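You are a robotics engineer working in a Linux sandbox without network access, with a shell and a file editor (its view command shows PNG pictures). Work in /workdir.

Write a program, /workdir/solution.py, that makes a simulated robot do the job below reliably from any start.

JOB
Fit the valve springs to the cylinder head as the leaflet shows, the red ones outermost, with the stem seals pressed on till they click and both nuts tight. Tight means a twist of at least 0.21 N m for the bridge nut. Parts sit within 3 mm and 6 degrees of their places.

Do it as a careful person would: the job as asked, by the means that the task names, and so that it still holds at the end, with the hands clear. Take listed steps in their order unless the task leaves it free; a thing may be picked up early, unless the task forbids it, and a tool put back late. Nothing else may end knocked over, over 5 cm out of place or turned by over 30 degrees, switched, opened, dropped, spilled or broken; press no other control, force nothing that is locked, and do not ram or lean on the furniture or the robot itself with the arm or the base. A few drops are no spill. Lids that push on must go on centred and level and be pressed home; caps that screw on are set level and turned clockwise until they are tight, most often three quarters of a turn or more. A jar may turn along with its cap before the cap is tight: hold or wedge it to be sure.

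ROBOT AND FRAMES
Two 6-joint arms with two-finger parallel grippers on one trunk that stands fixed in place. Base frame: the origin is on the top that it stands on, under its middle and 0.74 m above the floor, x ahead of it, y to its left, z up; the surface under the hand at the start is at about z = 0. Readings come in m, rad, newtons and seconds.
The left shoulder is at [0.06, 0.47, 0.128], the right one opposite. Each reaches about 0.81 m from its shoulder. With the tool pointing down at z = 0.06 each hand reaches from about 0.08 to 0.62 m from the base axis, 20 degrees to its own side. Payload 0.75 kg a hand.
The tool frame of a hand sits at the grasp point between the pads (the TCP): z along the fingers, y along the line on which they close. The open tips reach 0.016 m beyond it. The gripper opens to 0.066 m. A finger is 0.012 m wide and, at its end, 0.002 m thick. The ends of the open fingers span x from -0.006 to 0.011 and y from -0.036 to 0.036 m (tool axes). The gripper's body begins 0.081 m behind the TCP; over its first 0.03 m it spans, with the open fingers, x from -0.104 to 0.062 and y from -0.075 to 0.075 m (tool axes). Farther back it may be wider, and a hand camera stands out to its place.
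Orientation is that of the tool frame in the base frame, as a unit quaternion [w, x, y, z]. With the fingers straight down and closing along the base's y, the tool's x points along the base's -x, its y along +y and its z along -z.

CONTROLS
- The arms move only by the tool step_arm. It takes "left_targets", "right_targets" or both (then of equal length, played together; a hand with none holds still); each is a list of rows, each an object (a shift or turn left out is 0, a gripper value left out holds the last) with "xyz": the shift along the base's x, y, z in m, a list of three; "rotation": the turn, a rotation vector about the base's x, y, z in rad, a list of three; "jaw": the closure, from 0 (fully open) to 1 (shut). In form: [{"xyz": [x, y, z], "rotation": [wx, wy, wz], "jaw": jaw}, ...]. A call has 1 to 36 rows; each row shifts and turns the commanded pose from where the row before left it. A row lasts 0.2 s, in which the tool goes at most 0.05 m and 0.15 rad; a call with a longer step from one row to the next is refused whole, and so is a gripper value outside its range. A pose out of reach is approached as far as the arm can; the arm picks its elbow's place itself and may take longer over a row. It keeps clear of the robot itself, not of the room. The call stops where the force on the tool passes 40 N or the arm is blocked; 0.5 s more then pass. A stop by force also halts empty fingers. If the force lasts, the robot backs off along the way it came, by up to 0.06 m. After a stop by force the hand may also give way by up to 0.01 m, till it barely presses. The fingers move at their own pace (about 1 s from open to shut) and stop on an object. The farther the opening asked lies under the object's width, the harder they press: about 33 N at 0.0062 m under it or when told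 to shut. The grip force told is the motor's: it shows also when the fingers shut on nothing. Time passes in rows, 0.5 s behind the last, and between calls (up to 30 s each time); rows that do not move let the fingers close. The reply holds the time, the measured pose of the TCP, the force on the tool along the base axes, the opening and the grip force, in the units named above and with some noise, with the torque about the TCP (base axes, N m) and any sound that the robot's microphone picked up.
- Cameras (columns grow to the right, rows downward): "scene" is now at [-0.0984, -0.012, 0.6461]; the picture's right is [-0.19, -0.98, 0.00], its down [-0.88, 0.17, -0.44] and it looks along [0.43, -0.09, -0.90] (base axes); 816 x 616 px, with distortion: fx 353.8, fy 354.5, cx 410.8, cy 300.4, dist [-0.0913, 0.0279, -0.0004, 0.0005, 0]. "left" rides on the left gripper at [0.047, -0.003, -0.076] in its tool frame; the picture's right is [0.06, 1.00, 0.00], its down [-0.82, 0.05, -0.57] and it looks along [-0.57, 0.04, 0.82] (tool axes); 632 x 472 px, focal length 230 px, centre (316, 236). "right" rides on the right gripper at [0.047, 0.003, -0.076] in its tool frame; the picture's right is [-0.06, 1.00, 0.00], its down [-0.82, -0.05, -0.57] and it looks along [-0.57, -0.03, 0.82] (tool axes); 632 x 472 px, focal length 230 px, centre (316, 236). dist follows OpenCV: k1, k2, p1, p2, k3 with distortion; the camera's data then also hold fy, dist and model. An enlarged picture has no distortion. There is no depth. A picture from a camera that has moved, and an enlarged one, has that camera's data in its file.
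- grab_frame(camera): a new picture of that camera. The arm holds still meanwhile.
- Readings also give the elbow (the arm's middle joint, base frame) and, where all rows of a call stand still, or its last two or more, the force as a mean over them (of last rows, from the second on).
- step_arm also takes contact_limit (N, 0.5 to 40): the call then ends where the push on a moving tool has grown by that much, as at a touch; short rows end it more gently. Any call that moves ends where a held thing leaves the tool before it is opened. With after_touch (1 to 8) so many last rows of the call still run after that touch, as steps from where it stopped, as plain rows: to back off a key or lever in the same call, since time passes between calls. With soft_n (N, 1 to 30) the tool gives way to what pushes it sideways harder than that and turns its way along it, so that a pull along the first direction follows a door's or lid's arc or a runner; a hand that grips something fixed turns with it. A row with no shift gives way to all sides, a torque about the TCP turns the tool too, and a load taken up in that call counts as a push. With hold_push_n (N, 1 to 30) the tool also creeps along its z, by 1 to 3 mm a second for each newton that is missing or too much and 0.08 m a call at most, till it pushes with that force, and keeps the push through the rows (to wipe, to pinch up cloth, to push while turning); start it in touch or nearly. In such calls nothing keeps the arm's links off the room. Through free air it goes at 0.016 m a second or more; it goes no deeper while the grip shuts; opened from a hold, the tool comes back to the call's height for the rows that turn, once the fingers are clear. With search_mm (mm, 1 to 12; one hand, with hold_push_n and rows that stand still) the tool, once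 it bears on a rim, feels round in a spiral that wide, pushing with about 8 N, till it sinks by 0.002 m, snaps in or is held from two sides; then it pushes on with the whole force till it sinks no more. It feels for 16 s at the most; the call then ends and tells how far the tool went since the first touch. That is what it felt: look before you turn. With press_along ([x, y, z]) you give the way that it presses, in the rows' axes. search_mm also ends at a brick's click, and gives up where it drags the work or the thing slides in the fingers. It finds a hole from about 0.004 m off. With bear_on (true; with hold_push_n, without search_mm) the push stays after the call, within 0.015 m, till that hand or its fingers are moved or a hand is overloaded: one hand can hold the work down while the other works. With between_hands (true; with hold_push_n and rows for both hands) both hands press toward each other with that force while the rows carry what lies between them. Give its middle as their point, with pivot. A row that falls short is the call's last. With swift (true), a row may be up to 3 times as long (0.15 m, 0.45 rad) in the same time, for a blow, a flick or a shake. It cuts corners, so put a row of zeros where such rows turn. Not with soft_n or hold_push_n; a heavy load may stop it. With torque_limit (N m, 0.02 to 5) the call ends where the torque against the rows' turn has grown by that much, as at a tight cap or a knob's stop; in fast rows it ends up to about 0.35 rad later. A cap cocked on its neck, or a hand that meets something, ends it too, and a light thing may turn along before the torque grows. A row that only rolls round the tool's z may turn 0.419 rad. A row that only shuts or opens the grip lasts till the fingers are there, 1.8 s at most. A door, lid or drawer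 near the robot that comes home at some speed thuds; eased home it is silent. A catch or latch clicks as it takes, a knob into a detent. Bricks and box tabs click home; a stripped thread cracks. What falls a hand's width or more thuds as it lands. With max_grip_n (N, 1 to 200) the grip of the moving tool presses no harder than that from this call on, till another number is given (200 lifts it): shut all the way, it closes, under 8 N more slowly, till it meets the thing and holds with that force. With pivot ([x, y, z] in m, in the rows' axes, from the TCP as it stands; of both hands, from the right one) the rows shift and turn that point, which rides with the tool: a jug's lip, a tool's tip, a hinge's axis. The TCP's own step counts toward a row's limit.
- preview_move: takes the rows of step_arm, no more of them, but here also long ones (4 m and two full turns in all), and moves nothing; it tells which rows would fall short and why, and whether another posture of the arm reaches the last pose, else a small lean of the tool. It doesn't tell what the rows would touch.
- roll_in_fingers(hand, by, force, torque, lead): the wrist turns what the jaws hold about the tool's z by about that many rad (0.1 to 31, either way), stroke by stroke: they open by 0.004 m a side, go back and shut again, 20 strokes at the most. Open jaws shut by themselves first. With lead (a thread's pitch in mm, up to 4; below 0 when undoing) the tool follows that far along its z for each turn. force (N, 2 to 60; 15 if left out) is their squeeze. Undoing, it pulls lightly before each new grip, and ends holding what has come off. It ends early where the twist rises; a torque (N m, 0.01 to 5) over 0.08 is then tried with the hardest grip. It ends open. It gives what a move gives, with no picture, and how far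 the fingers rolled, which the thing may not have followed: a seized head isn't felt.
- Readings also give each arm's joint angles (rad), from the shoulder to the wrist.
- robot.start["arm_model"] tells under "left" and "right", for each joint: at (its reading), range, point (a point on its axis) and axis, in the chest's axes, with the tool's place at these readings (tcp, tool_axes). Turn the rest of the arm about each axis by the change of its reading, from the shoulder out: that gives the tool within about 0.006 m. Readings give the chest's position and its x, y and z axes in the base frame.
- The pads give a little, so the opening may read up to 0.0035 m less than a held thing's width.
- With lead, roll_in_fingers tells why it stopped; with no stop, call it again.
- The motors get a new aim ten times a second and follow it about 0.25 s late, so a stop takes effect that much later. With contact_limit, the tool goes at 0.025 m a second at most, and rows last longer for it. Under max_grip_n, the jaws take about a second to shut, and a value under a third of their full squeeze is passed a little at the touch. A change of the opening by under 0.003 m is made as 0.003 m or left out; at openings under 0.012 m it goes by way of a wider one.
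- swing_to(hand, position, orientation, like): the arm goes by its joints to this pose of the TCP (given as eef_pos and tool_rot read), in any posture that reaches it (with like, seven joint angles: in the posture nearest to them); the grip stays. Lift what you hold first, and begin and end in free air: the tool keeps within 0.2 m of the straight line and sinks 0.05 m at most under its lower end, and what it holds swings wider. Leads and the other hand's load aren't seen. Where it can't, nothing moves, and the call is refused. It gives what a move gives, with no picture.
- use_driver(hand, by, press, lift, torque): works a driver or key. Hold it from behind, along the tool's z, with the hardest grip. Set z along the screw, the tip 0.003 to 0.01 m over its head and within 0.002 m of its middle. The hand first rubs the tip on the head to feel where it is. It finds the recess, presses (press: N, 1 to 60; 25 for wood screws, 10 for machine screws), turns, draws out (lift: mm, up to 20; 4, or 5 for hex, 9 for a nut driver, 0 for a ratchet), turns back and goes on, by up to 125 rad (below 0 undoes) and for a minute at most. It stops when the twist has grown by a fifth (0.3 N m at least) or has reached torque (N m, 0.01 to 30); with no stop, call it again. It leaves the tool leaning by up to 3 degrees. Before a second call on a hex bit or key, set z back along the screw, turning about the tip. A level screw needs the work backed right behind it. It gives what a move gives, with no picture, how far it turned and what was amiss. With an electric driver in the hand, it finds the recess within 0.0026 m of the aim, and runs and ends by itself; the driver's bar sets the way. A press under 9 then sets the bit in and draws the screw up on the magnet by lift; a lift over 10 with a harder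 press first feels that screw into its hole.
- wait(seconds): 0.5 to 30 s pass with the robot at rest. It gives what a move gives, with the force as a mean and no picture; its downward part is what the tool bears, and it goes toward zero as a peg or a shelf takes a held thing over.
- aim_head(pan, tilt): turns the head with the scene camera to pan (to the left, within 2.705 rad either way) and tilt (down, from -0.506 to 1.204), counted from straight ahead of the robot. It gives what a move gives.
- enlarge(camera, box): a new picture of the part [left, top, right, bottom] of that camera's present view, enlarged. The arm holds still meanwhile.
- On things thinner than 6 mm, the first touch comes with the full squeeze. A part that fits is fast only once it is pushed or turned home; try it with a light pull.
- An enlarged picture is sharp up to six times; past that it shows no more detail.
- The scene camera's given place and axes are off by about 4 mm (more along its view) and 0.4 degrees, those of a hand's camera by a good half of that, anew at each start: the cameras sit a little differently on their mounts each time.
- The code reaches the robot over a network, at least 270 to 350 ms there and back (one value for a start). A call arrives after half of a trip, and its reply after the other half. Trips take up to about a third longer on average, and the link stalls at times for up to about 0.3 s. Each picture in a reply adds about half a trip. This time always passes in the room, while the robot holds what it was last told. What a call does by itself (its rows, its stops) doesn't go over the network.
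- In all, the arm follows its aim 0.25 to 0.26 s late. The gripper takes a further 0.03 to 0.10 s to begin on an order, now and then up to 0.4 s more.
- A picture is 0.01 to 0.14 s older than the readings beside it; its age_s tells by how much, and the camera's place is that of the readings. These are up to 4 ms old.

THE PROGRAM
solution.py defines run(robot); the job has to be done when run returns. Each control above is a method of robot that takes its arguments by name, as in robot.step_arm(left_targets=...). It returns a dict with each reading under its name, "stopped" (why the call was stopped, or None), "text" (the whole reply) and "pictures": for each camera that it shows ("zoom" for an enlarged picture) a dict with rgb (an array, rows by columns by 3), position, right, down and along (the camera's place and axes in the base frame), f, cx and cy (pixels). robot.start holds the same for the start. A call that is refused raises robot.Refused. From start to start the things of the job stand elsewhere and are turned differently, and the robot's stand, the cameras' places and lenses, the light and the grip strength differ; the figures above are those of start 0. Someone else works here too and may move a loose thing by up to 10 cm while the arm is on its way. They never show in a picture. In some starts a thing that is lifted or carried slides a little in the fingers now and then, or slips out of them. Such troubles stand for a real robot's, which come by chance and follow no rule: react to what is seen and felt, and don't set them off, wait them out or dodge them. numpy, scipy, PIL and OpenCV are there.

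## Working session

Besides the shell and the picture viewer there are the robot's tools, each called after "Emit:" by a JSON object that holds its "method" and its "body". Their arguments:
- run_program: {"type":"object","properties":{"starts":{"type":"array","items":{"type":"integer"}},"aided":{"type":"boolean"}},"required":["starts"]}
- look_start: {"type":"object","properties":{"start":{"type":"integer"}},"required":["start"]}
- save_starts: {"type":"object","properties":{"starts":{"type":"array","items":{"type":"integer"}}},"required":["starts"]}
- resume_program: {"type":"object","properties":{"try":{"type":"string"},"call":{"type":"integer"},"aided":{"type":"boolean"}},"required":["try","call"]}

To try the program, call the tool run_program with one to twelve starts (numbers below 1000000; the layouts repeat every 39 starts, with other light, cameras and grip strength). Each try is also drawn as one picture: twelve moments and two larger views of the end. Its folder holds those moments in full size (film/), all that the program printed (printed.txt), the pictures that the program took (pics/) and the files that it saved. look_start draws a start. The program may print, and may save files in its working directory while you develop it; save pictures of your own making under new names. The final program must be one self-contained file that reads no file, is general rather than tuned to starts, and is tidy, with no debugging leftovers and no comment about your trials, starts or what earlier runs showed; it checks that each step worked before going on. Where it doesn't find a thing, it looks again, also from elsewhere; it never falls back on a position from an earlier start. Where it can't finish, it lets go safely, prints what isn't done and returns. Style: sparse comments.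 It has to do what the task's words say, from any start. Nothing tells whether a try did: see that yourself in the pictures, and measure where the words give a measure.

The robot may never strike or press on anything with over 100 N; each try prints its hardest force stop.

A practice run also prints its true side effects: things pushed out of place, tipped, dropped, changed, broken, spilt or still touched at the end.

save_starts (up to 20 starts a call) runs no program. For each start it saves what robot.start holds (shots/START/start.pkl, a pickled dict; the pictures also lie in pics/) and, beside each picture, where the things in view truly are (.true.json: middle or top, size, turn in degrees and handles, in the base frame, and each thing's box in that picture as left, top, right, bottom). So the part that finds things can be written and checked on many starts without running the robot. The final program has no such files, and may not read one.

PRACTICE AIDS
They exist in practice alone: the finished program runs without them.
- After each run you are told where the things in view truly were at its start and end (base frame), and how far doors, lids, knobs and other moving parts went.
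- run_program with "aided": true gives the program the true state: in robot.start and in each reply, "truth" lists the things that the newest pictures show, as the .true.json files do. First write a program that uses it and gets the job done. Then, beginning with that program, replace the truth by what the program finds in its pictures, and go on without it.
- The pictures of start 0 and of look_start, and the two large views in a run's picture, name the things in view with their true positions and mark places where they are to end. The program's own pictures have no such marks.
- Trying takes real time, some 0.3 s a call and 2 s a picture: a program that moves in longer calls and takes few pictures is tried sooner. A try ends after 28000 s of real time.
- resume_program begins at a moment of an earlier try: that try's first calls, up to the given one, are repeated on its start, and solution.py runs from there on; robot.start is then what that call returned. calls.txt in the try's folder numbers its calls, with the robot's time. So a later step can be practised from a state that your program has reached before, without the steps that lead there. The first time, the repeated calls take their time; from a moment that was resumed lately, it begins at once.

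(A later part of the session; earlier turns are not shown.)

```bash
cd /workdir && ls -la . src exp && wc -l src/*.py && cat build.py && cat src/a_geom.py
```

```text
.:
total 172
drwxr-xr-x 10 agent agent  4096 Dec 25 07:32 .
drwxr-xr-x 22 root  root   4096 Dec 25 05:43 ..
-rw-r--r--  1 agent agent   926 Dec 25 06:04 an1.py
-rw-r--r--  1 agent agent   482 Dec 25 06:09 an2.py
-rw-r--r--  1 agent agent   523 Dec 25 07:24 build.py
-rw-r--r--  1 agent agent  6488 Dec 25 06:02 cal.py
-rw-r--r--  1 agent agent   976 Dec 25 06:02 cal_head.py
-rw-r--r--  1 agent agent   431 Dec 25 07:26 dm.py
-rw-r--r--  1 agent agent  3808 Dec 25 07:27 dv.py
drwxr-xr-x  2 agent agent  4096 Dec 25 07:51 exp
-rw-r--r--  1 agent agent  1229 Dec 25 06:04 kin.py
-rw-r--r--  1 agent agent   629 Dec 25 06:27 lg.py
-rw-r--r--  1 agent agent  1105 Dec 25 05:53 mont.py
drwxr-xr-x  3 agent agent  4096 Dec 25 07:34 old
drwxr-xr-x  2 agent agent  4096 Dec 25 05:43 pics
-rwxr-xr-x  1 agent agent   116 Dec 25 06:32 py
-rw-r--r--  1 agent agent  2321 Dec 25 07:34 replay.py
drwxr-xr-x 39 agent agent  4096 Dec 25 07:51 runs
drwxr-xr-x 42 agent agent  4096 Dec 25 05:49 shots
-rw-r--r--  1 agent agent 76923 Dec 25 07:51 solution.py
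drwxr-xr-x  2 agent agent  4096 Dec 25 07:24 src
drwxr-xr-x  3 agent agent  4096 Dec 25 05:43 start0
drwxr-xr-x  2 agent agent  4096 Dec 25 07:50 tmp
-rw-r--r--  1 agent agent   251 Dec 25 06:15 truth.py

exp:
total 24
drwxr-xr-x  2 agent agent 4096 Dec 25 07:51 .
drwxr-xr-x 10 agent agent 4096 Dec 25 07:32 ..
-rw-r--r--  1 agent agent  314 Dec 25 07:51 common.py
-rw-r--r--  1 agent agent 1289 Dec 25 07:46 e1.py
-rw-r--r--  1 agent agent  266 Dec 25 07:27 e2.py
-rw-r--r--  1 agent agent  585 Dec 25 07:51 e3.py

src:
total 104
drwxr-xr-x  2 agent agent  4096 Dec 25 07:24 .
drwxr-xr-x 10 agent agent  4096 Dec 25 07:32 ..
-rw-r--r--  1 agent agent  2236 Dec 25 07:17 a_geom.py
-rw-r--r--  1 agent agent 18300 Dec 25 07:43 b_vision.py
-rw-r--r--  1 agent agent  9158 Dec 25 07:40 c_things.py
-rw-r--r--  1 agent agent  9607 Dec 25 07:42 d_chart.py
-rw-r--r--  1 agent agent 10647 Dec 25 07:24 e_arm.py
-rw-r--r--  1 agent agent  9751 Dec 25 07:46 f_plan.py
-rw-r--r--  1 agent agent  8532 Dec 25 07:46 g_bench.py
-rw-r--r--  1 agent agent  3075 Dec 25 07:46 h_job.py
-rw-r--r--  1 agent agent  4716 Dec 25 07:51 z_dev.py
   94 src/a_geom.py
  379 src/b_vision.py
  191 src/c_things.py
  195 src/d_chart.py
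  214 src/e_arm.py
  181 src/f_plan.py
  162 src/g_bench.py
   61 src/h_job.py
   92 src/z_dev.py
 1569 total
# build.py final | dev [exp.py] [NAME=value ...]
import sys,glob
src=''.join(open(f).read() for f in sorted(glob.glob('/workdir/src/[a-y]_*.py')))
if sys.argv[1]=='final':
    out=''.join(l for l in src.splitlines(True) if not l.rstrip().endswith('#dev'))
else:
    out=src+open('/workdir/src/z_dev.py').read()
    for a in sys.argv[2:]:
        out+='\n'+(open(a).read() if a.endswith('.py') else a+'\n')
compile(out,'solution.py','exec'); open('/workdir/solution.py','w').write(out); print(len(out.splitlines()),'lines')
"""Fits stem seals, springs, retainers, bridge and nuts to the cylinder head."""
import copy
import itertools
from functools import cache, cached_property

import cv2
import numpy as np
from scipy import ndimage
from scipy.spatial.transform import Rotation

MM = 0.001
DEG = np.pi / 180
EX, EY, UP = np.eye(3)
DOWN = np.diag([-1.0, 1.0, -1.0])


# ---------------------------------------------------------------- geometry

def norm(v):
    return np.linalg.norm(v, axis=-1)


def unit(v):
    return v / (norm(v)[..., None] + 1e-12)


def turn(vector):
    return Rotation.from_rotvec(vector).as_matrix()


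def turn_vector(rot):
    return Rotation.from_matrix(rot).as_rotvec()


def about(axis, angles):
    return turn(np.multiply.outer(angles, axis))


def frame(rot=np.eye(3), pos=(0, 0, 0)):
    pose = np.zeros(np.broadcast_shapes(np.shape(rot)[:-2], np.shape(pos)[:-1]) + (4, 4))
    pose[..., :3, :3], pose[..., :3, 3], pose[..., 3, 3] = rot, pos, 1
    return pose


def inv(pose):
    return np.linalg.inv(pose)


def carry(pose, points):
    if pose.ndim > 2:
        return points @ pose[:, :3, :3].swapaxes(1, 2) + pose[:, None, :3, 3]
    return np.asarray(points) @ pose[:3, :3].T + pose[:3, 3]


def shifted(pose, by):
    return frame(pose[..., :3, :3], pose[..., :3, 3] + by)


def heading(pose):
    return np.arctan2(pose[1, 0], pose[0, 0])


def angle(a, b):
    return np.arccos(np.clip(unit(a) @ unit(b), -1, 1))


def shortest_turn(a, b):
    normal = np.cross(a, b)
    if norm(normal) < 1e-9:
        normal = np.cross(a, (0.6, 0.64, 0.48))
    return turn(unit(normal) * angle(a, b))


def axis_frame(axis, pos):
    return frame(shortest_turn(UP, axis), pos)


def twist(goal, pose):
    """Shift and turn that take pose to goal."""
    return np.r_[goal[:3, 3] - pose[:3, 3], turn_vector(goal[:3, :3] @ pose[:3, :3].T)]


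def twisted(pose, by):
    return frame(turn(by[3:]) @ pose[:3, :3], pose[:3, 3] + by[:3])


def circle(count):
    a = np.arange(count) * 2 * np.pi / count
    return np.c_[np.cos(a), np.sin(a), 0 * a]


def spread(shift, rotation):
    """Information matrix of a pose that is known to within these errors."""
    return np.diag(np.r_[np.ones(3) / shift, np.ones(3) / rotation] ** 2)
```

```bash
cd /workdir && cat src/b_vision.py src/c_things.py
```

```text
# ---------------------------------------------------------------- pictures

# hue, its tolerance and the least saturation
TINTS = {"green": (136, 16, 0.42), "red": (2, 14, 0.35), "blue": (208, 14, 0.52),
         "brass": (52, 22, 0.14), "orange": (27, 11, 0.42)}


class Shot:
    """A picture with its lens and its place in the room."""

    def __init__(self, rgb, f, centre, pose):
        self.rgb, self.f, self.centre, self.pose = rgb, f, np.array(centre), pose
        self.clear = np.ones(rgb.shape[:2], np.uint8)

    @classmethod
    def of(cls, picture):
        axes = Rotation.from_matrix(np.c_[picture["right"], picture["down"], picture["along"]])
        return cls(picture["rgb"], picture["f"], (picture["cx"] - 0.5, picture["cy"] - 0.5),
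                   frame(axes.as_matrix(), picture["position"]))

    @property
    def eye(self):
        return self.pose[:3, 3]

    def pixels(self, points):
        p = (points - self.eye) @ self.pose[:3, :3]
        return p[..., :2] / np.maximum(p[..., 2:], 5 * MM) * self.f + self.centre

    def ray(self, pixel):
        return unit(self.pose[:3, :3] @ np.r_[(pixel - self.centre) / self.f, 1])

    def at_height(self, pixel, z):
        ray = self.ray(pixel)
        return self.eye + ray * (z - self.eye[2]) / ray[2]

    def box(self, points):
        """The smallest part of the picture, of the picture's shape, that shows these points."""
        size = np.array(self.rgb.shape[1::-1])
        pixels = self.pixels(points).clip(0, size)
        half = size / 2 * np.clip((np.ptp(pixels, axis=0) / size).max(), 1 / 6, 0.99)
        middle = ((pixels.min(0) + pixels.max(0)) / 2).clip(half, size - half)
        return np.r_[middle - half, middle + half].clip(0).tolist()

    def hide(self, points, margin=0):
        """Leaves the part of the picture that these points cover out of all fits."""
        hull = cv2.convexHull(self.pixels(points).clip(-2e4, 2e4).round().astype(np.int32))
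        cv2.fillConvexPoly(self.clear, hull, 0)
        if margin:
            cv2.polylines(self.clear, [hull], True, 0, 2 * int(margin) + 1)

    def copy(self, masks=True):
        shot = copy.copy(self)
        shot.clear = self.clear.copy() if masks else np.ones_like(self.clear)
        return shot

    def covered(self, points, margin=0):
        rest = self.copy(masks=False)
        rest.hide(points, margin)
        return self.clear * (1 - rest.clear)

    def redrawn(self, rot, f, centre, size):
        """What another lens at the same spot would show."""
        def lens(f, c):
            return np.array([[f, 0, c[0]], [0, f, c[1]], [0, 0, 1]])

        warp = lens(f, centre) @ rot.T @ self.pose[:3, :3] @ np.linalg.inv(lens(self.f, self.centre))
        rgb = cv2.GaussianBlur(self.rgb, (0, 0), 0.4 * self.f / f) if self.f > 1.3 * f else self.rgb
        shot = Shot(cv2.warpPerspective(rgb, warp, size, borderMode=cv2.BORDER_REPLICATE),
                    f, centre, frame(rot, self.eye))
        shot.clear = cv2.warpPerspective(self.clear, warp, size, flags=cv2.INTER_NEAREST)
        return shot

    def scaled(self, pixel_size):
        k = self.eye[2] / pixel_size / self.f
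        return self.redrawn(self.pose[:3, :3], self.f * k, self.centre * k,
                            (int(self.rgb.shape[1] * k), int(self.rgb.shape[0] * k)))

    def facing(self, point, pixel_size, half):
        rot = shortest_turn(self.pose[:3, 2], point - self.eye) @ self.pose[:3, :3]
        half = int(half / pixel_size)
        return self.redrawn(rot, norm(point - self.eye) / pixel_size, (half, half), (2 * half + 1,) * 2)

    @cached_property
    def slopes(self):
        """The colour gradient's square, and its direction as a doubled angle (0 in grain)."""
        smooth = cv2.GaussianBlur(self.rgb.astype(np.float32), (0, 0), 0.8)
        gx, gy = (cv2.Sobel(smooth, -1, a, 1 - a, scale=1 / 8) for a in (1, 0))
        xx, xy, yy = (np.einsum("ijk,ijk->ij", a, b) for a, b in ((gx, gx), (gx, gy), (gy, gy)))
        power = xx + yy
        grain = 4 * np.median(power[::3, ::3]) + 2
        return np.dstack([power, (xx - yy) / (power + grain), 2 * xy / (power + grain)])

    @cached_property
    def ridges(self):
        """The gradient's direction where it is steeper than round about."""
        power = self.slopes[..., 0]
        return self.slopes[..., 1:] * (power / (cv2.GaussianBlur(power, (0, 0), 2) + 1) - 0.6).clip(0, 1.3)[..., None]

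    def tint(self, name):
        hue, width, least = TINTS[name]
        smooth = cv2.GaussianBlur(self.rgb.astype(np.float32), (0, 0), 0.8)
        h, s, _ = cv2.split(cv2.cvtColor(smooth + 5, cv2.COLOR_RGB2HSV))
        off = abs((h - hue + 180) % 360 - 180) / width
        return np.clip(3 - 2 * off, 0, 1) * np.clip((s - least) / 0.12 + 0.5, 0, 1) * self.clear

    def blot(self, name, gap):
        """The patches of this colour, with gaps of so many pixels closed."""
        disc = cv2.getStructuringElement(cv2.MORPH_ELLIPSE, (int(gap) | 1,) * 2)
        mask = cv2.morphologyEx(self.tint(name), cv2.MORPH_CLOSE, disc) > 0.4
        return ndimage.binary_fill_holes(mask).astype(np.float32)

    def sample(self, layer, pixels):
        u, v = (np.ascontiguousarray(np.atleast_2d(pixels[..., k]), np.float32) for k in (0, 1))
        return cv2.remap(layer, u, v, cv2.INTER_LINEAR)


def distinct(points, tangents, eye, gap):
    """Thins edges out where several of them fall together for this eye."""
    rays = unit(points - eye)
    across = unit(np.cross(rays, tangents))
    off, along = (norm(eye) * ways @ rays.T for ways in (across, np.cross(across, rays)))
    crowd = (np.exp(-(off / (TOGETHER * MM)) ** 2) * (1 - abs(along) / gap).clip(0)).sum(1)
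    kept = np.arange(len(points)) * 0.618 % 1 < 1.2 / crowd
    return points[kept], tangents[kept]


TOGETHER, COST = 0.3, 0.15


class Wire:
    """Straight edges, given by their ends in mm."""
    tint = None

    def __init__(self, lines, gap):
        points, tangents = [], []
        for a, b in np.array(lines) * MM:
            count = max(1, round(norm(b - a) / gap))
            points += [a + (b - a) * (k + 0.5) / count for k in range(count)]
            tangents += [unit(b - a)] * count
        self.points, self.tangents = np.array(points), np.array(tangents)

    def edges(self, eye):
        return self.points, self.tangents


class Lathe:
    """A body of revolution about z, given by its outline (radius, height) in mm."""

    def __init__(self, outline, tint=None, gap=1.5 * MM, foot=0):
        self.outline, self.tint, self.gap = (np.array(outline) + (0, foot)) * MM, tint, gap
        self.radius, self.top = self.outline.max(0)
        self.bottom = self.outline[:, 1].min()
        self.size = np.hypot(self.radius, self.top)
        self.grain = self.size / 100
        self.hull = np.vstack([circle(24) * r + UP * z for r, z in self.outline])
        matter = np.zeros(self.cells(self.outline).max(0)[::-1] + 3, np.uint8)
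        self.matter = cv2.erode(cv2.fillPoly(matter, [self.cells(self.outline)], 1), np.ones((3, 3)))
        self.views = {}

    def cells(self, outline):
        return ((outline - (0, self.bottom)) * 1e4 + (0, 1)).round().astype(np.int32)

    def holds(self, points):
        col, row = np.moveaxis(self.cells(np.stack([norm(points[..., :2]), points[..., 2]], -1)), -1, 0)
        return self.matter[row.clip(0, len(self.matter) - 1), col.clip(0, self.matter.shape[1] - 1)] > 0

    def shown(self, points, tangents, eye):
        points, tangents = np.vstack(points), np.vstack(tangents)
        rays = points[:, None] + unit(eye - points)[:, None] * (np.linspace(0.09, 1, 36) ** 2 * 0.04)[:, None]
        free = ~self.holds(rays).any(1)
        return distinct(points[free], tangents[free], eye, self.gap)

    def seen_from(self, eye):
        points, tangents = [], []
        for (r, z), (r2, z2) in zip(self.outline, np.roll(self.outline, -1, 0)):
            if r > 0:
                ring = circle(int(2 * np.pi * r / self.gap))
                points.append(ring * r + UP * z)
                tangents.append(np.cross(UP, ring))
            if r == r2 and z2 > z + self.gap and eye[0] > r > 0:
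                heights = np.arange(z + self.gap / 2, z2, self.gap)[:, None]
                for side in (-1, 1):
                    points.append(turn(UP * side * np.arccos(r / eye[0])) @ EX * r + UP * heights)
                    tangents.append(UP + 0 * heights)
        return self.shown(points, tangents, eye)

    def edges(self, eye):
        key = round(angle(eye, UP) / (2 * DEG)), round(np.log(norm(eye)) * 4)
        if key not in self.views:
            self.views[key] = self.seen_from(turn(EY * key[0] * 2 * DEG) @ UP * np.exp(key[1] / 4))
        rot = turn(UP * np.arctan2(eye[1], eye[0]))
        return tuple(a @ rot.T for a in self.views[key])


class Coil(Lathe):
    """A spring: two end rings and the wire between them."""
    RING = [(10.5, 16.9), (12.3, 16.9), (13, 17.6), (13, 19.3), (12.3, 20), (10.5, 20), (9.8, 19.3), (9.8, 17.6)]
    mean, wire, pitch = 11.4 * MM, 1.55 * MM, 7.45 * MM

    def __init__(self, tint):
        super().__init__(self.RING, tint, 2 * MM)

    def holds(self, points):
        x, y, z = np.moveaxis(points, -1, 0)
        beside = (z - self.pitch * (np.arctan2(y, x) / (2 * np.pi) - 0.5)) % self.pitch - self.pitch / 2
        in_wire = (np.hypot(np.hypot(x, y) - self.mean, beside) < 0.9 * self.wire) & (abs(z) < self.top - self.wire)
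        return in_wire | super().holds(np.stack([x, y, abs(z)], -1))

    def edges(self, eye):
        ring = circle(32)
        points = [ring * r + UP * z * end for r, z in self.outline[2:7] for end in (-1, 1)]
        tangents = [np.cross(UP, ring)] * len(points)
        z = np.linspace(-1, 1, 150) * (self.top - 3 * self.wire)
        cos, sin = np.cos(z / self.pitch * 2 * np.pi), np.sin(z / self.pitch * 2 * np.pi)
        core = np.c_[self.mean * cos, self.mean * sin, z]
        along = unit(np.c_[-self.mean * sin, self.mean * cos, 0 * z + self.pitch / (2 * np.pi)])
        aside = unit(np.cross(along, eye - core)) * self.wire
        return self.shown(points + [core + aside, core - aside], tangents + [along, along], eye)


class Block:
    """A box with upright holes; its half sizes and its holes (y, radius) in mm."""

    def __init__(self, half, holes=(), tint=None, gap=4 * MM):
        self.half, self.tint, self.gap = np.array(half) * MM, tint, gap
        corners = np.array(list(itertools.product((-1, 1), repeat=3)))
        self.hull, self.size = corners * self.half, norm(self.half)
        self.grain = self.size / 300
        self.sides = [(a + b, Wire([(a * half, b * half)], gap))
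                      for a, b in itertools.combinations(corners, 2) if (a != b).sum() == 1]
        self.holes = [(y * MM, r * MM) for y, r in holes]

    def edges(self, eye):
        found = [wire.edges(eye) for side, wire in self.sides if (side * eye > 2 * self.half).any()]
        for y, r in self.holes:
            ring = circle(int(12 * r / self.gap))
            found.append((ring * r + (0, y, np.sign(eye[2]) * self.half[2]), np.cross(UP, ring)))
        return tuple(np.vstack(column) for column in zip(*found))


class Group:
    """Several shapes, each at its offset."""
    tint = None

    def __init__(self, pieces):
        self.pieces = pieces

    def edges(self, eye):
        found = [(shape.edges(eye - at), at) for shape, at in self.pieces]
        return np.vstack([e[0] + at for e, at in found]), np.vstack([e[1] for e, _ in found])


def drawn(shot, shape, pose):
    """The shape's edge points in the room, their pixels and their normals in the picture."""
    points, tangents = shape.edges(carry(inv(pose), shot.eye))
    points = carry(pose, points)
    pixels = shot.pixels(points)
    along = unit(shot.pixels(points + 1e-5 * tangents @ pose[:3, :3].T) - pixels)
    return points, pixels, along[:, ::-1] * (-1, 1)


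def doubled(normals):
    return np.c_[normals[:, 0] ** 2 - normals[:, 1] ** 2, 2 * normals[:, 0] * normals[:, 1]]


def rim(pixels):
    """Which points lie on the outline, and the way out from each of them."""
    ways = circle(32)[:, :2]
    reach = pixels @ ways.T
    reach -= reach.max(0)
    outer = reach.max(1) > -0.01 * np.ptp(pixels, axis=0).max()
    return outer, ways[reach.argmax(1)[outer]]


def trace(shot, pixels, normals, reach):
    """For each edge point, how far off the picture's edge lies and how plain that is."""
    pace = max(0.5, reach / 10)
    steps = np.arange(-reach - pace, reach + 1.1 * pace, pace)
    grid = pixels[:, None] + steps[:, None] * normals[:, None]
    slopes = shot.sample(shot.slopes, grid)
    plain = np.einsum("nsk,nk->ns", slopes[..., 1:], doubled(normals))
    power = np.sqrt(slopes[..., 0] * (1 + plain).clip(0))
    before, middle, after = power[:, :-2], power[:, 1:-1], power[:, 2:]
    merit = ((middle >= before) & (middle > after) & (plain[:, 1:-1] > 0.25)) * plain[:, 1:-1] \
        * np.sqrt(middle) * np.exp(-1.5 * (steps[1:-1] / reach) ** 2)
    best = np.arange(len(pixels)), merit.argmax(1)
    bend = np.minimum(before[best] + after[best] - 2 * middle[best], -1e-6)
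    offset = steps[1:-1][best[1]] + pace * (0.5 * (before[best] - after[best]) / bend).clip(-1, 1)
    in_view = shot.sample(shot.clear, grid).all(1)
    return offset, plain[:, 1:-1][best] * (merit[best] > 0) * in_view, in_view


def fit(shot, shape, pose, reaches, prior=spread(0.03, 0.6), expected=None):
    """Draws the shape's edges onto those of the picture; gives the pose and its information."""
    expected = pose if expected is None else expected
    for reach in reaches:
        points, pixels, normals = drawn(shot, shape, pose)
        offset, plain, _ = trace(shot, pixels, normals, reach)
        local = (points - shot.eye) @ shot.pose[:3, :3]
        by_shift = np.c_[normals, -(normals * local[:, :2]).sum(1) / local[:, 2]] * shot.f / local[:, 2:]
        by_shift = by_shift @ shot.pose[:3, :3].T
        slope = np.c_[by_shift, np.cross(points - pose[:3, 3], by_shift)]
        scale, step, pull = max(0.45, reach / 4), np.zeros(6), prior @ twist(expected, pose)
        for ease in (3, 2, 1, 1, 1):
            weight = plain / (1 + ((offset - slope @ step) / (scale * ease)) ** 2)
            weight *= min(1, 30 / (weight.sum() + 1e-9)) / scale ** 2
            information = slope.T @ (slope * weight[:, None])
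            step = np.linalg.solve(information + prior, slope.T @ (weight * offset) + pull)
        pose = twisted(pose, step)
    return pose, information


def agreement(shot, shape, pose, reach=1.5):
    """The share of the shape's edges in view that the picture shows, in the direction that fares worst."""
    _, pixels, normals = drawn(shot, shape, pose)
    offset, plain, in_view = trace(shot, pixels, normals, reach)
    weights = (normals @ circle(12)[:6, :2].T) ** 2 * in_view[:, None]
    return ((plain * np.exp(-(offset / reach) ** 2)) @ weights / (weights.sum(0) + 3 + 0.04 * in_view.sum())).min()


def nearby(eye, pose, tilts, depths):
    """The pose tilted by these degrees about its x and y, and moved by these mm away from the eye."""
    rots = turn([(a * DEG, b * DEG, 0) for a in tilts for b in tilts])
    return np.concatenate([shifted(pose @ frame(rots), unit(pose[:3, 3] - eye) * depth * MM) for depth in depths])


def sweep(shot, shape, poses, span, blur=1.0, level=False, colour=1.5):
    """Slides each pose across the picture by up to span pixels; gives (score, pose), best first."""
    ways = cv2.GaussianBlur(shot.ridges * shot.clear[..., None], (0, 0), blur)
    layers = [ways[..., 0], ways[..., 1]]
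    if shape.tint and colour:
        layers.append(cv2.GaussianBlur(shot.blot(shape.tint, 7), (0, 0), blur))
    padded = np.pad(layers, ((0, 0), (2 * span + 1,) * 2, (2 * span + 1,) * 2))
    windows = np.lib.stride_tricks.sliding_window_view(padded, (2 * span + 1,) * 2, (1, 2))
    grid = np.arange(-span, span + 1) / max(span, 1)
    far = 0.05 * (grid[:, None] ** 2 + grid ** 2)

    def summed(layer, pixels, weights):
        u, v = (pixels.round().astype(int) + span + 1).clip(0, np.array(windows.shape[2:0:-1]) - 1).T
        return np.tensordot(weights.astype(np.float32), windows[layer, v, u], 1)

    drawings = [drawn(shot, shape, pose)[1:] for pose in poses]
    usual, found = np.mean([len(pixels) for pixels, _ in drawings]), []
    for pose, (pixels, normals) in zip(poses, drawings):
        score = (sum(summed(k, pixels, doubled(normals)[:, k]) for k in (0, 1)) - COST * len(pixels)) / usual - far
        if shape.tint and colour:
            outer, out = rim(pixels)
            beside = np.r_[pixels[outer] - 2 * out, pixels[outer] + 2 * out]
            score += summed(2, beside, np.repeat((colour, -colour), len(out)) / len(out))
        v, u = np.unravel_index(score.argmax(), score.shape)
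        here = shot.pixels(pose[:3, 3])
        there = here + (u - span, v - span)
        if level:
            pose = frame(pose[:3, :3], shot.at_height(there, pose[2, 3]))
        else:
            swing = frame(shortest_turn(shot.ray(here), shot.ray(there)))
            pose = shifted(swing @ shifted(pose, -shot.eye), shot.eye)
        found.append((score[v, u], pose))
    return sorted(found, key=lambda item: -item[0])


def explained(shot, shape, pose, hull):
    """The share of the picture's edges within the part's outline that the shape accounts for."""
    _, pixels, normals = drawn(shot, shape, pose)
    stroke = normals[:, ::-1] * (-1, 1) * 0.6 * shape.gap * shot.f / norm(pose[:3, 3] - shot.eye)
    lines = np.ones(shot.clear.shape, np.uint8)
    cv2.polylines(lines, np.stack([pixels - stroke, pixels + stroke], 1).round().astype(np.int32), False, 0)
    weight = shot.slopes[..., 0] ** 0.5 * norm(shot.slopes[..., 1:]) ** 2 * shot.covered(carry(pose, hull), 3)
    near = np.exp(-(cv2.distanceTransform(lines, cv2.DIST_L2, 3) / 2.5) ** 2)
    return (weight * near).sum() / (weight.sum() + 1e-6)


def filled(shot, shape, pose):
    """How far the shape's outline and the patch of its colour are the same."""
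    inside, blot = shot.covered(carry(pose, shape.hull)), shot.blot(shape.tint, 7)
    near = cv2.dilate(inside, np.ones((15, 15)))
    return (blot * inside).sum() / (np.maximum(blot * near, inside).sum() + 1e-6)


# ---------------------------------------------------------------- the things of the job

class Solid:
    """A box (three half sizes in mm) or a drum (radius and half height), for keeping clear of."""

    def __init__(self, half, pose, loose=False):
        self.half, self.pose, self.loose = np.array(half) * MM, pose, loose

    def at(self, pose):
        return Solid(self.half / MM, pose @ self.pose, self.loose)

    def gap(self, points):
        local = carry(inv(self.pose), points)
        if len(self.half) == 2:
            local = np.stack([norm(local[..., :2]), local[..., 2]], -1)
        beyond = abs(local) - self.half
        return norm(beyond.clip(0)) + beyond.max(-1).clip(None, 0)

    def may_hide(self, part, eye):
        """Whether it lies on the eye's side of a plane that parts it from the part."""
        gap = self.gap(part.middle)
        away = unit(self.gap(part.middle + np.eye(3) * MM) - self.gap(part.middle - np.eye(3) * MM))
        return ((part.middle - part.hull) @ away).max() - 2 * MM < gap < min(0.1, away @ (part.middle - eye))

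    @property
    def corners(self):
        if len(self.half) == 2:
            return carry(self.pose, np.vstack([circle(16) * self.half[0] + UP * z * self.half[1] for z in (-1, 1)]))
        return carry(self.pose, np.array(list(itertools.product((-1, 1), repeat=3))) * self.half)


def standing(half, x=0, y=0, z=0):
    return Solid(half, frame(pos=np.array([x, y, z + half[-1]]) * MM))


def gap_to(solids, points):
    return np.min([points[..., 2]] + [solid.gap(points) for solid in solids], axis=0)


class Fixture:
    """Something that stands level on the table, with its frame at a known height."""

    def __init__(self, name, shape, rough, solids, height=0.0):
        self.name, self.shape, self.rough, self.solids, self.height = name, shape, rough, solids, height


def board(name, half, top, pegs):
    pieces = [(Block(half + (7,)), UP * 7 * MM)]
    pieces += [(Lathe([(0, 14), (r, 14), (r, top), (0, top)], gap=2 * MM), np.array([x, y, 0]) * MM)
               for x, y, r in pegs]
    return Fixture(name, Group(pieces), Group(pieces),
                   [standing(half + (27,), z=-40)] + [standing((r, top / 2), x, y) for x, y, r in pegs])


def cylinder_head():
    post = Lathe([(0, 0), (9.2, 0), (9.2, 1.5), (5.2, 1.5), (5.2, 13.3), (4.8, 13.7), (2.5, 13.7),
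                  (2.5, 41.2), (2, 41.7), (0, 41.7)], gap=2 * MM)
    stud = Lathe([(0, 0), (3.9, 0), (3.9, 67.8), (3, 68.7), (0, 68.7)], gap=2 * MM)
    labels = [[(-36 + 6 * a, y + 9.9 * b, 0.1) for a, b in ((1, 1), (1, -1), (-1, -1), (-1, 1))] for y in STEMS]
    labels = [(corners[k - 1], corners[k]) for corners in labels for k in range(4)]
    deck = [((x, -108, 4), (x, 108, 4)) for x in (-59.7, -53.5, 53.5, 59.7)] \
        + [((-46, y, 0), (46, y, 0)) for y in (-125.1, 125.1)]
    shape = Group([(post, EY * y * MM) for y in STEMS] + [(stud, EY * y * MM) for y in STUDS]
                  + [(Wire(labels, 2 * MM), 0 * EY), (Wire(deck, 4 * MM), 0 * EY)])
    solids = [standing((63, 125, 36), z=-72), standing((75, 140, 27), z=-112)]
    solids += [standing((3.2, 112, 2), x) for x in (-56.6, 56.6)]
    solids += [standing(half, y=y) for y in STEMS for half in ((2.5, 20.85), (5.2, 6.85))]
    solids += [standing((3.9, 34.35), y=y) for y in STUDS]
    return Fixture("head", shape, Wire(labels + deck, 7 * MM), solids, 72 * MM)


def leaflet():
    lean = turn(EY * 27 * DEG)
    lines = [((0, -205, 3), (0, 205, 3))] + [(lean @ (-1.4, y, 8), lean @ (-1.4, y, 120)) for y in (-210, 210)]
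    card = Solid((6, 222, 155), frame(lean, lean @ (0.003, 0, 0.152)))
    return Fixture("leaflet", Wire(lines, 4 * MM), Wire(lines, 7 * MM), [card])


STEMS, STUDS = (75, 25, -25, -75), (113, -113)
HEAD, LEAFLET = cylinder_head(), leaflet()
BOARDS = (board("spring board", (60, 105), 18.5,
                [(x, y, r) for x, r in ((29.6, 8.5), (-33.5, 4.6)) for y in (-78, -26, 26, 78)]),
          board("retainer board", (80, 135), 21.5,
                [(-44.6, y, 3.1) for y in (110, 64, 18, -28)] + [(-51.6, -85, 4), (-1.7, -105, 4)]))
ROBOT = [standing((112, 10), 60, y) for y in (-470, 470)] + [standing((75, 90), 60, y) for y in (-470, 470)] \
    + [standing((45, 200), -10)]


def directions(count):
    k = np.arange(count) + 0.5
    z = 1 - 2 * k / count
    return np.r_[[UP, -UP], np.c_[np.sqrt(1 - z * z)[:, None] * np.c_[np.cos(2.4 * k), np.sin(2.4 * k)], z]]


class Round:
    """A kind of round part; its z points up when it is fitted.

    It is held on its band. Its foot meets the stem or stud at entry and is home at seat, in mm over the deck.
    rests tells for each tilt at which it may be set down how many grips it then still takes.
    """
    either_way, certain = False, 0.38

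    def __init__(self, name, count, outline, tint, band, entry, seat, rests):
        height = max(z for _, z in outline)
        self.entry, self.seat, self.rests = (entry + height / 2) * MM, (seat + height / 2) * MM, rests
        self.name, self.count, self.band = name, count, (np.array(band) - height / 2) * MM
        self.shape = self.detail = Lathe(outline, tint, (0.6 + height / 16) * MM if height < 20 else 1.5 * MM, -height / 2)
        self.radius, self.top, self.size = self.shape.radius, self.shape.top, self.shape.size
        self.pixel, self.span = self.size / 24, 16 * MM
        self.hull, self.solid = self.shape.hull, Solid((self.radius / MM, height / 2), frame(), True)

    def guesses(self, ray):
        return [shortest_turn(UP, axis) for axis in directions(180) if axis @ ray < 0.1 or not self.either_way]

    def variants(self, view, close, pose):
        pose = sweep(view, self.shape, nearby(view.eye, pose, (-7, 0, 7), (-12, -6, 0, 6, 12)), 3, 0.6, colour=0.3)[0][1]
        poses = nearby(view.eye, pose, (-8, -4, 0, 4, 8), (-6, -3, 0, 3, 6))
        return [sweep(close, self.shape, poses, 9, colour=0)[0][1]]

    def alike(self, a, b):
        return angle(a[:3, 2], b[:3, 2]) < 20 * DEG


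class Spring(Round):
    either_way, certain = True, 0.26

    def __init__(self, tint):
        tube = [(10.5, 0), (12.3, 0), (13, 0.7), (13, 39.3), (12.3, 40), (10.5, 40), (9.8, 39.3), (9.8, 0.7)]
        super().__init__(tint + " spring", 2, tube, tint, (0, 40), 41.7, 0, {0: 1, 90: 1.4})
        self.detail = Coil(tint)

    def variants(self, view, close, pose):
        pose = sweep(view, self.shape, nearby(view.eye, pose, (-7, 0, 7), (-12, -6, 0, 6, 12)), 3, 0.6)[0][1]
        found = []
        for _, pose in sweep(view, self.detail, pose @ frame(about(UP, np.arange(0, 360, 45) * DEG)), 5, 0.6)[:2]:
            pose = fit(view, self.detail, pose, (2, 1.5, 1.5), spread(0.005, 0.2))[0]
            turns = np.arange(-1.25, 1.3, 0.25)
            screwed = pose @ frame(about(UP, turns * 2 * np.pi), np.outer(turns, UP * self.detail.pitch))
            found.append(sweep(close, self.detail, screwed, 3, colour=0)[0][1])
        return found


class Bar:
    """The bridge; its y runs along it."""
    name, count, either_way, certain = "bridge", 1, True, 0.38
    shape = detail = Block((17, 128, 5), [(y, 7.5) for y in STEMS] + [(y, 4.8) for y in STUDS], "orange")
    radius, top, size, pixel, span = 17 * MM, 5 * MM, shape.size, 1.8 * MM, 0.13
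    hull = np.array(list(itertools.product((-17, 0, 17), range(-128, 129, 8), (-5, 5)))) * MM
    solid = Solid((17, 128, 5), frame(), True)
    entry, seat, rests = 73.7 * MM, 50 * MM, {0: 1}

    def guesses(self, ray):
        return about(UP, np.arange(0, 180, 3) * DEG)

    def variants(self, view, close, pose):
        turns = itertools.product((-5, 0, 5), range(-90, 90, 12), (-1.5, 0, 1.5))
        poses = [pose @ frame(about(UP, c * DEG) @ about(EX, a * DEG) @ about(EY, b * DEG)) for a, b, c in turns]
        return [p for _, p in sweep(view, self.shape, poses, 10, 0.6)[:3]]

    def alike(self, a, b):
        return abs(a[:3, 1] @ b[:3, 1]) > np.cos(4 * DEG)


SEAL = Round("seal", 4, [(6.28, 0), (7.6, 0), (7.6, 8), (6.2, 8), (7.2, 9), (7.2, 9.8), (7.6, 10.4), (7.2, 11), (7.2, 12),
                         (6.2, 13), (4.1, 13), (3.15, 12.05), (3.15, 8.95), (4.1, 8), (5.7, 8), (5.7, 0.57)],
             "green", (0, 12), 41.7, 4, {0: 1, 90: 1.4, 180: 2.6})
RETAINER = Round("retainer", 4, [(4.9, 0), (8, 0), (9, 1), (9, 5), (12.86, 5), (13.4, 5.54), (13.4, 9.46), (12.86, 10),
                                 (5.43, 10), (3.9, 8.6), (3.9, 1)],
                 None, (5, 10), 41.7, 35, {0: 1, 40: 1.3, 78: 1.8, 90: 2.4, 180: 3})
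NUT = Round("nut", 2, [(4.95, 0), (8.45, 0), (9, 0.55), (9, 5), (14.45, 5), (15, 5.55), (15, 14.45), (14.45, 15),
                       (4.95, 15), (4.35, 14.25), (4.35, 0.75)], "brass", (5, 15), 68.7, 55, {0: 1, 90: 2.2, 180: 3.4})
RED, BLUE, BRIDGE = Spring("red"), Spring("blue"), Bar()


class Part:
    def __init__(self, kind, pose, merit=0.0):
        self.kind, self.pose, self.merit = kind, pose, merit

    @property
    def middle(self):
        return self.pose[:3, 3]

    @property
    def solid(self):
        return self.kind.solid.at(self.pose)

    @property
    def hull(self):
        return carry(self.pose, self.kind.hull)
```

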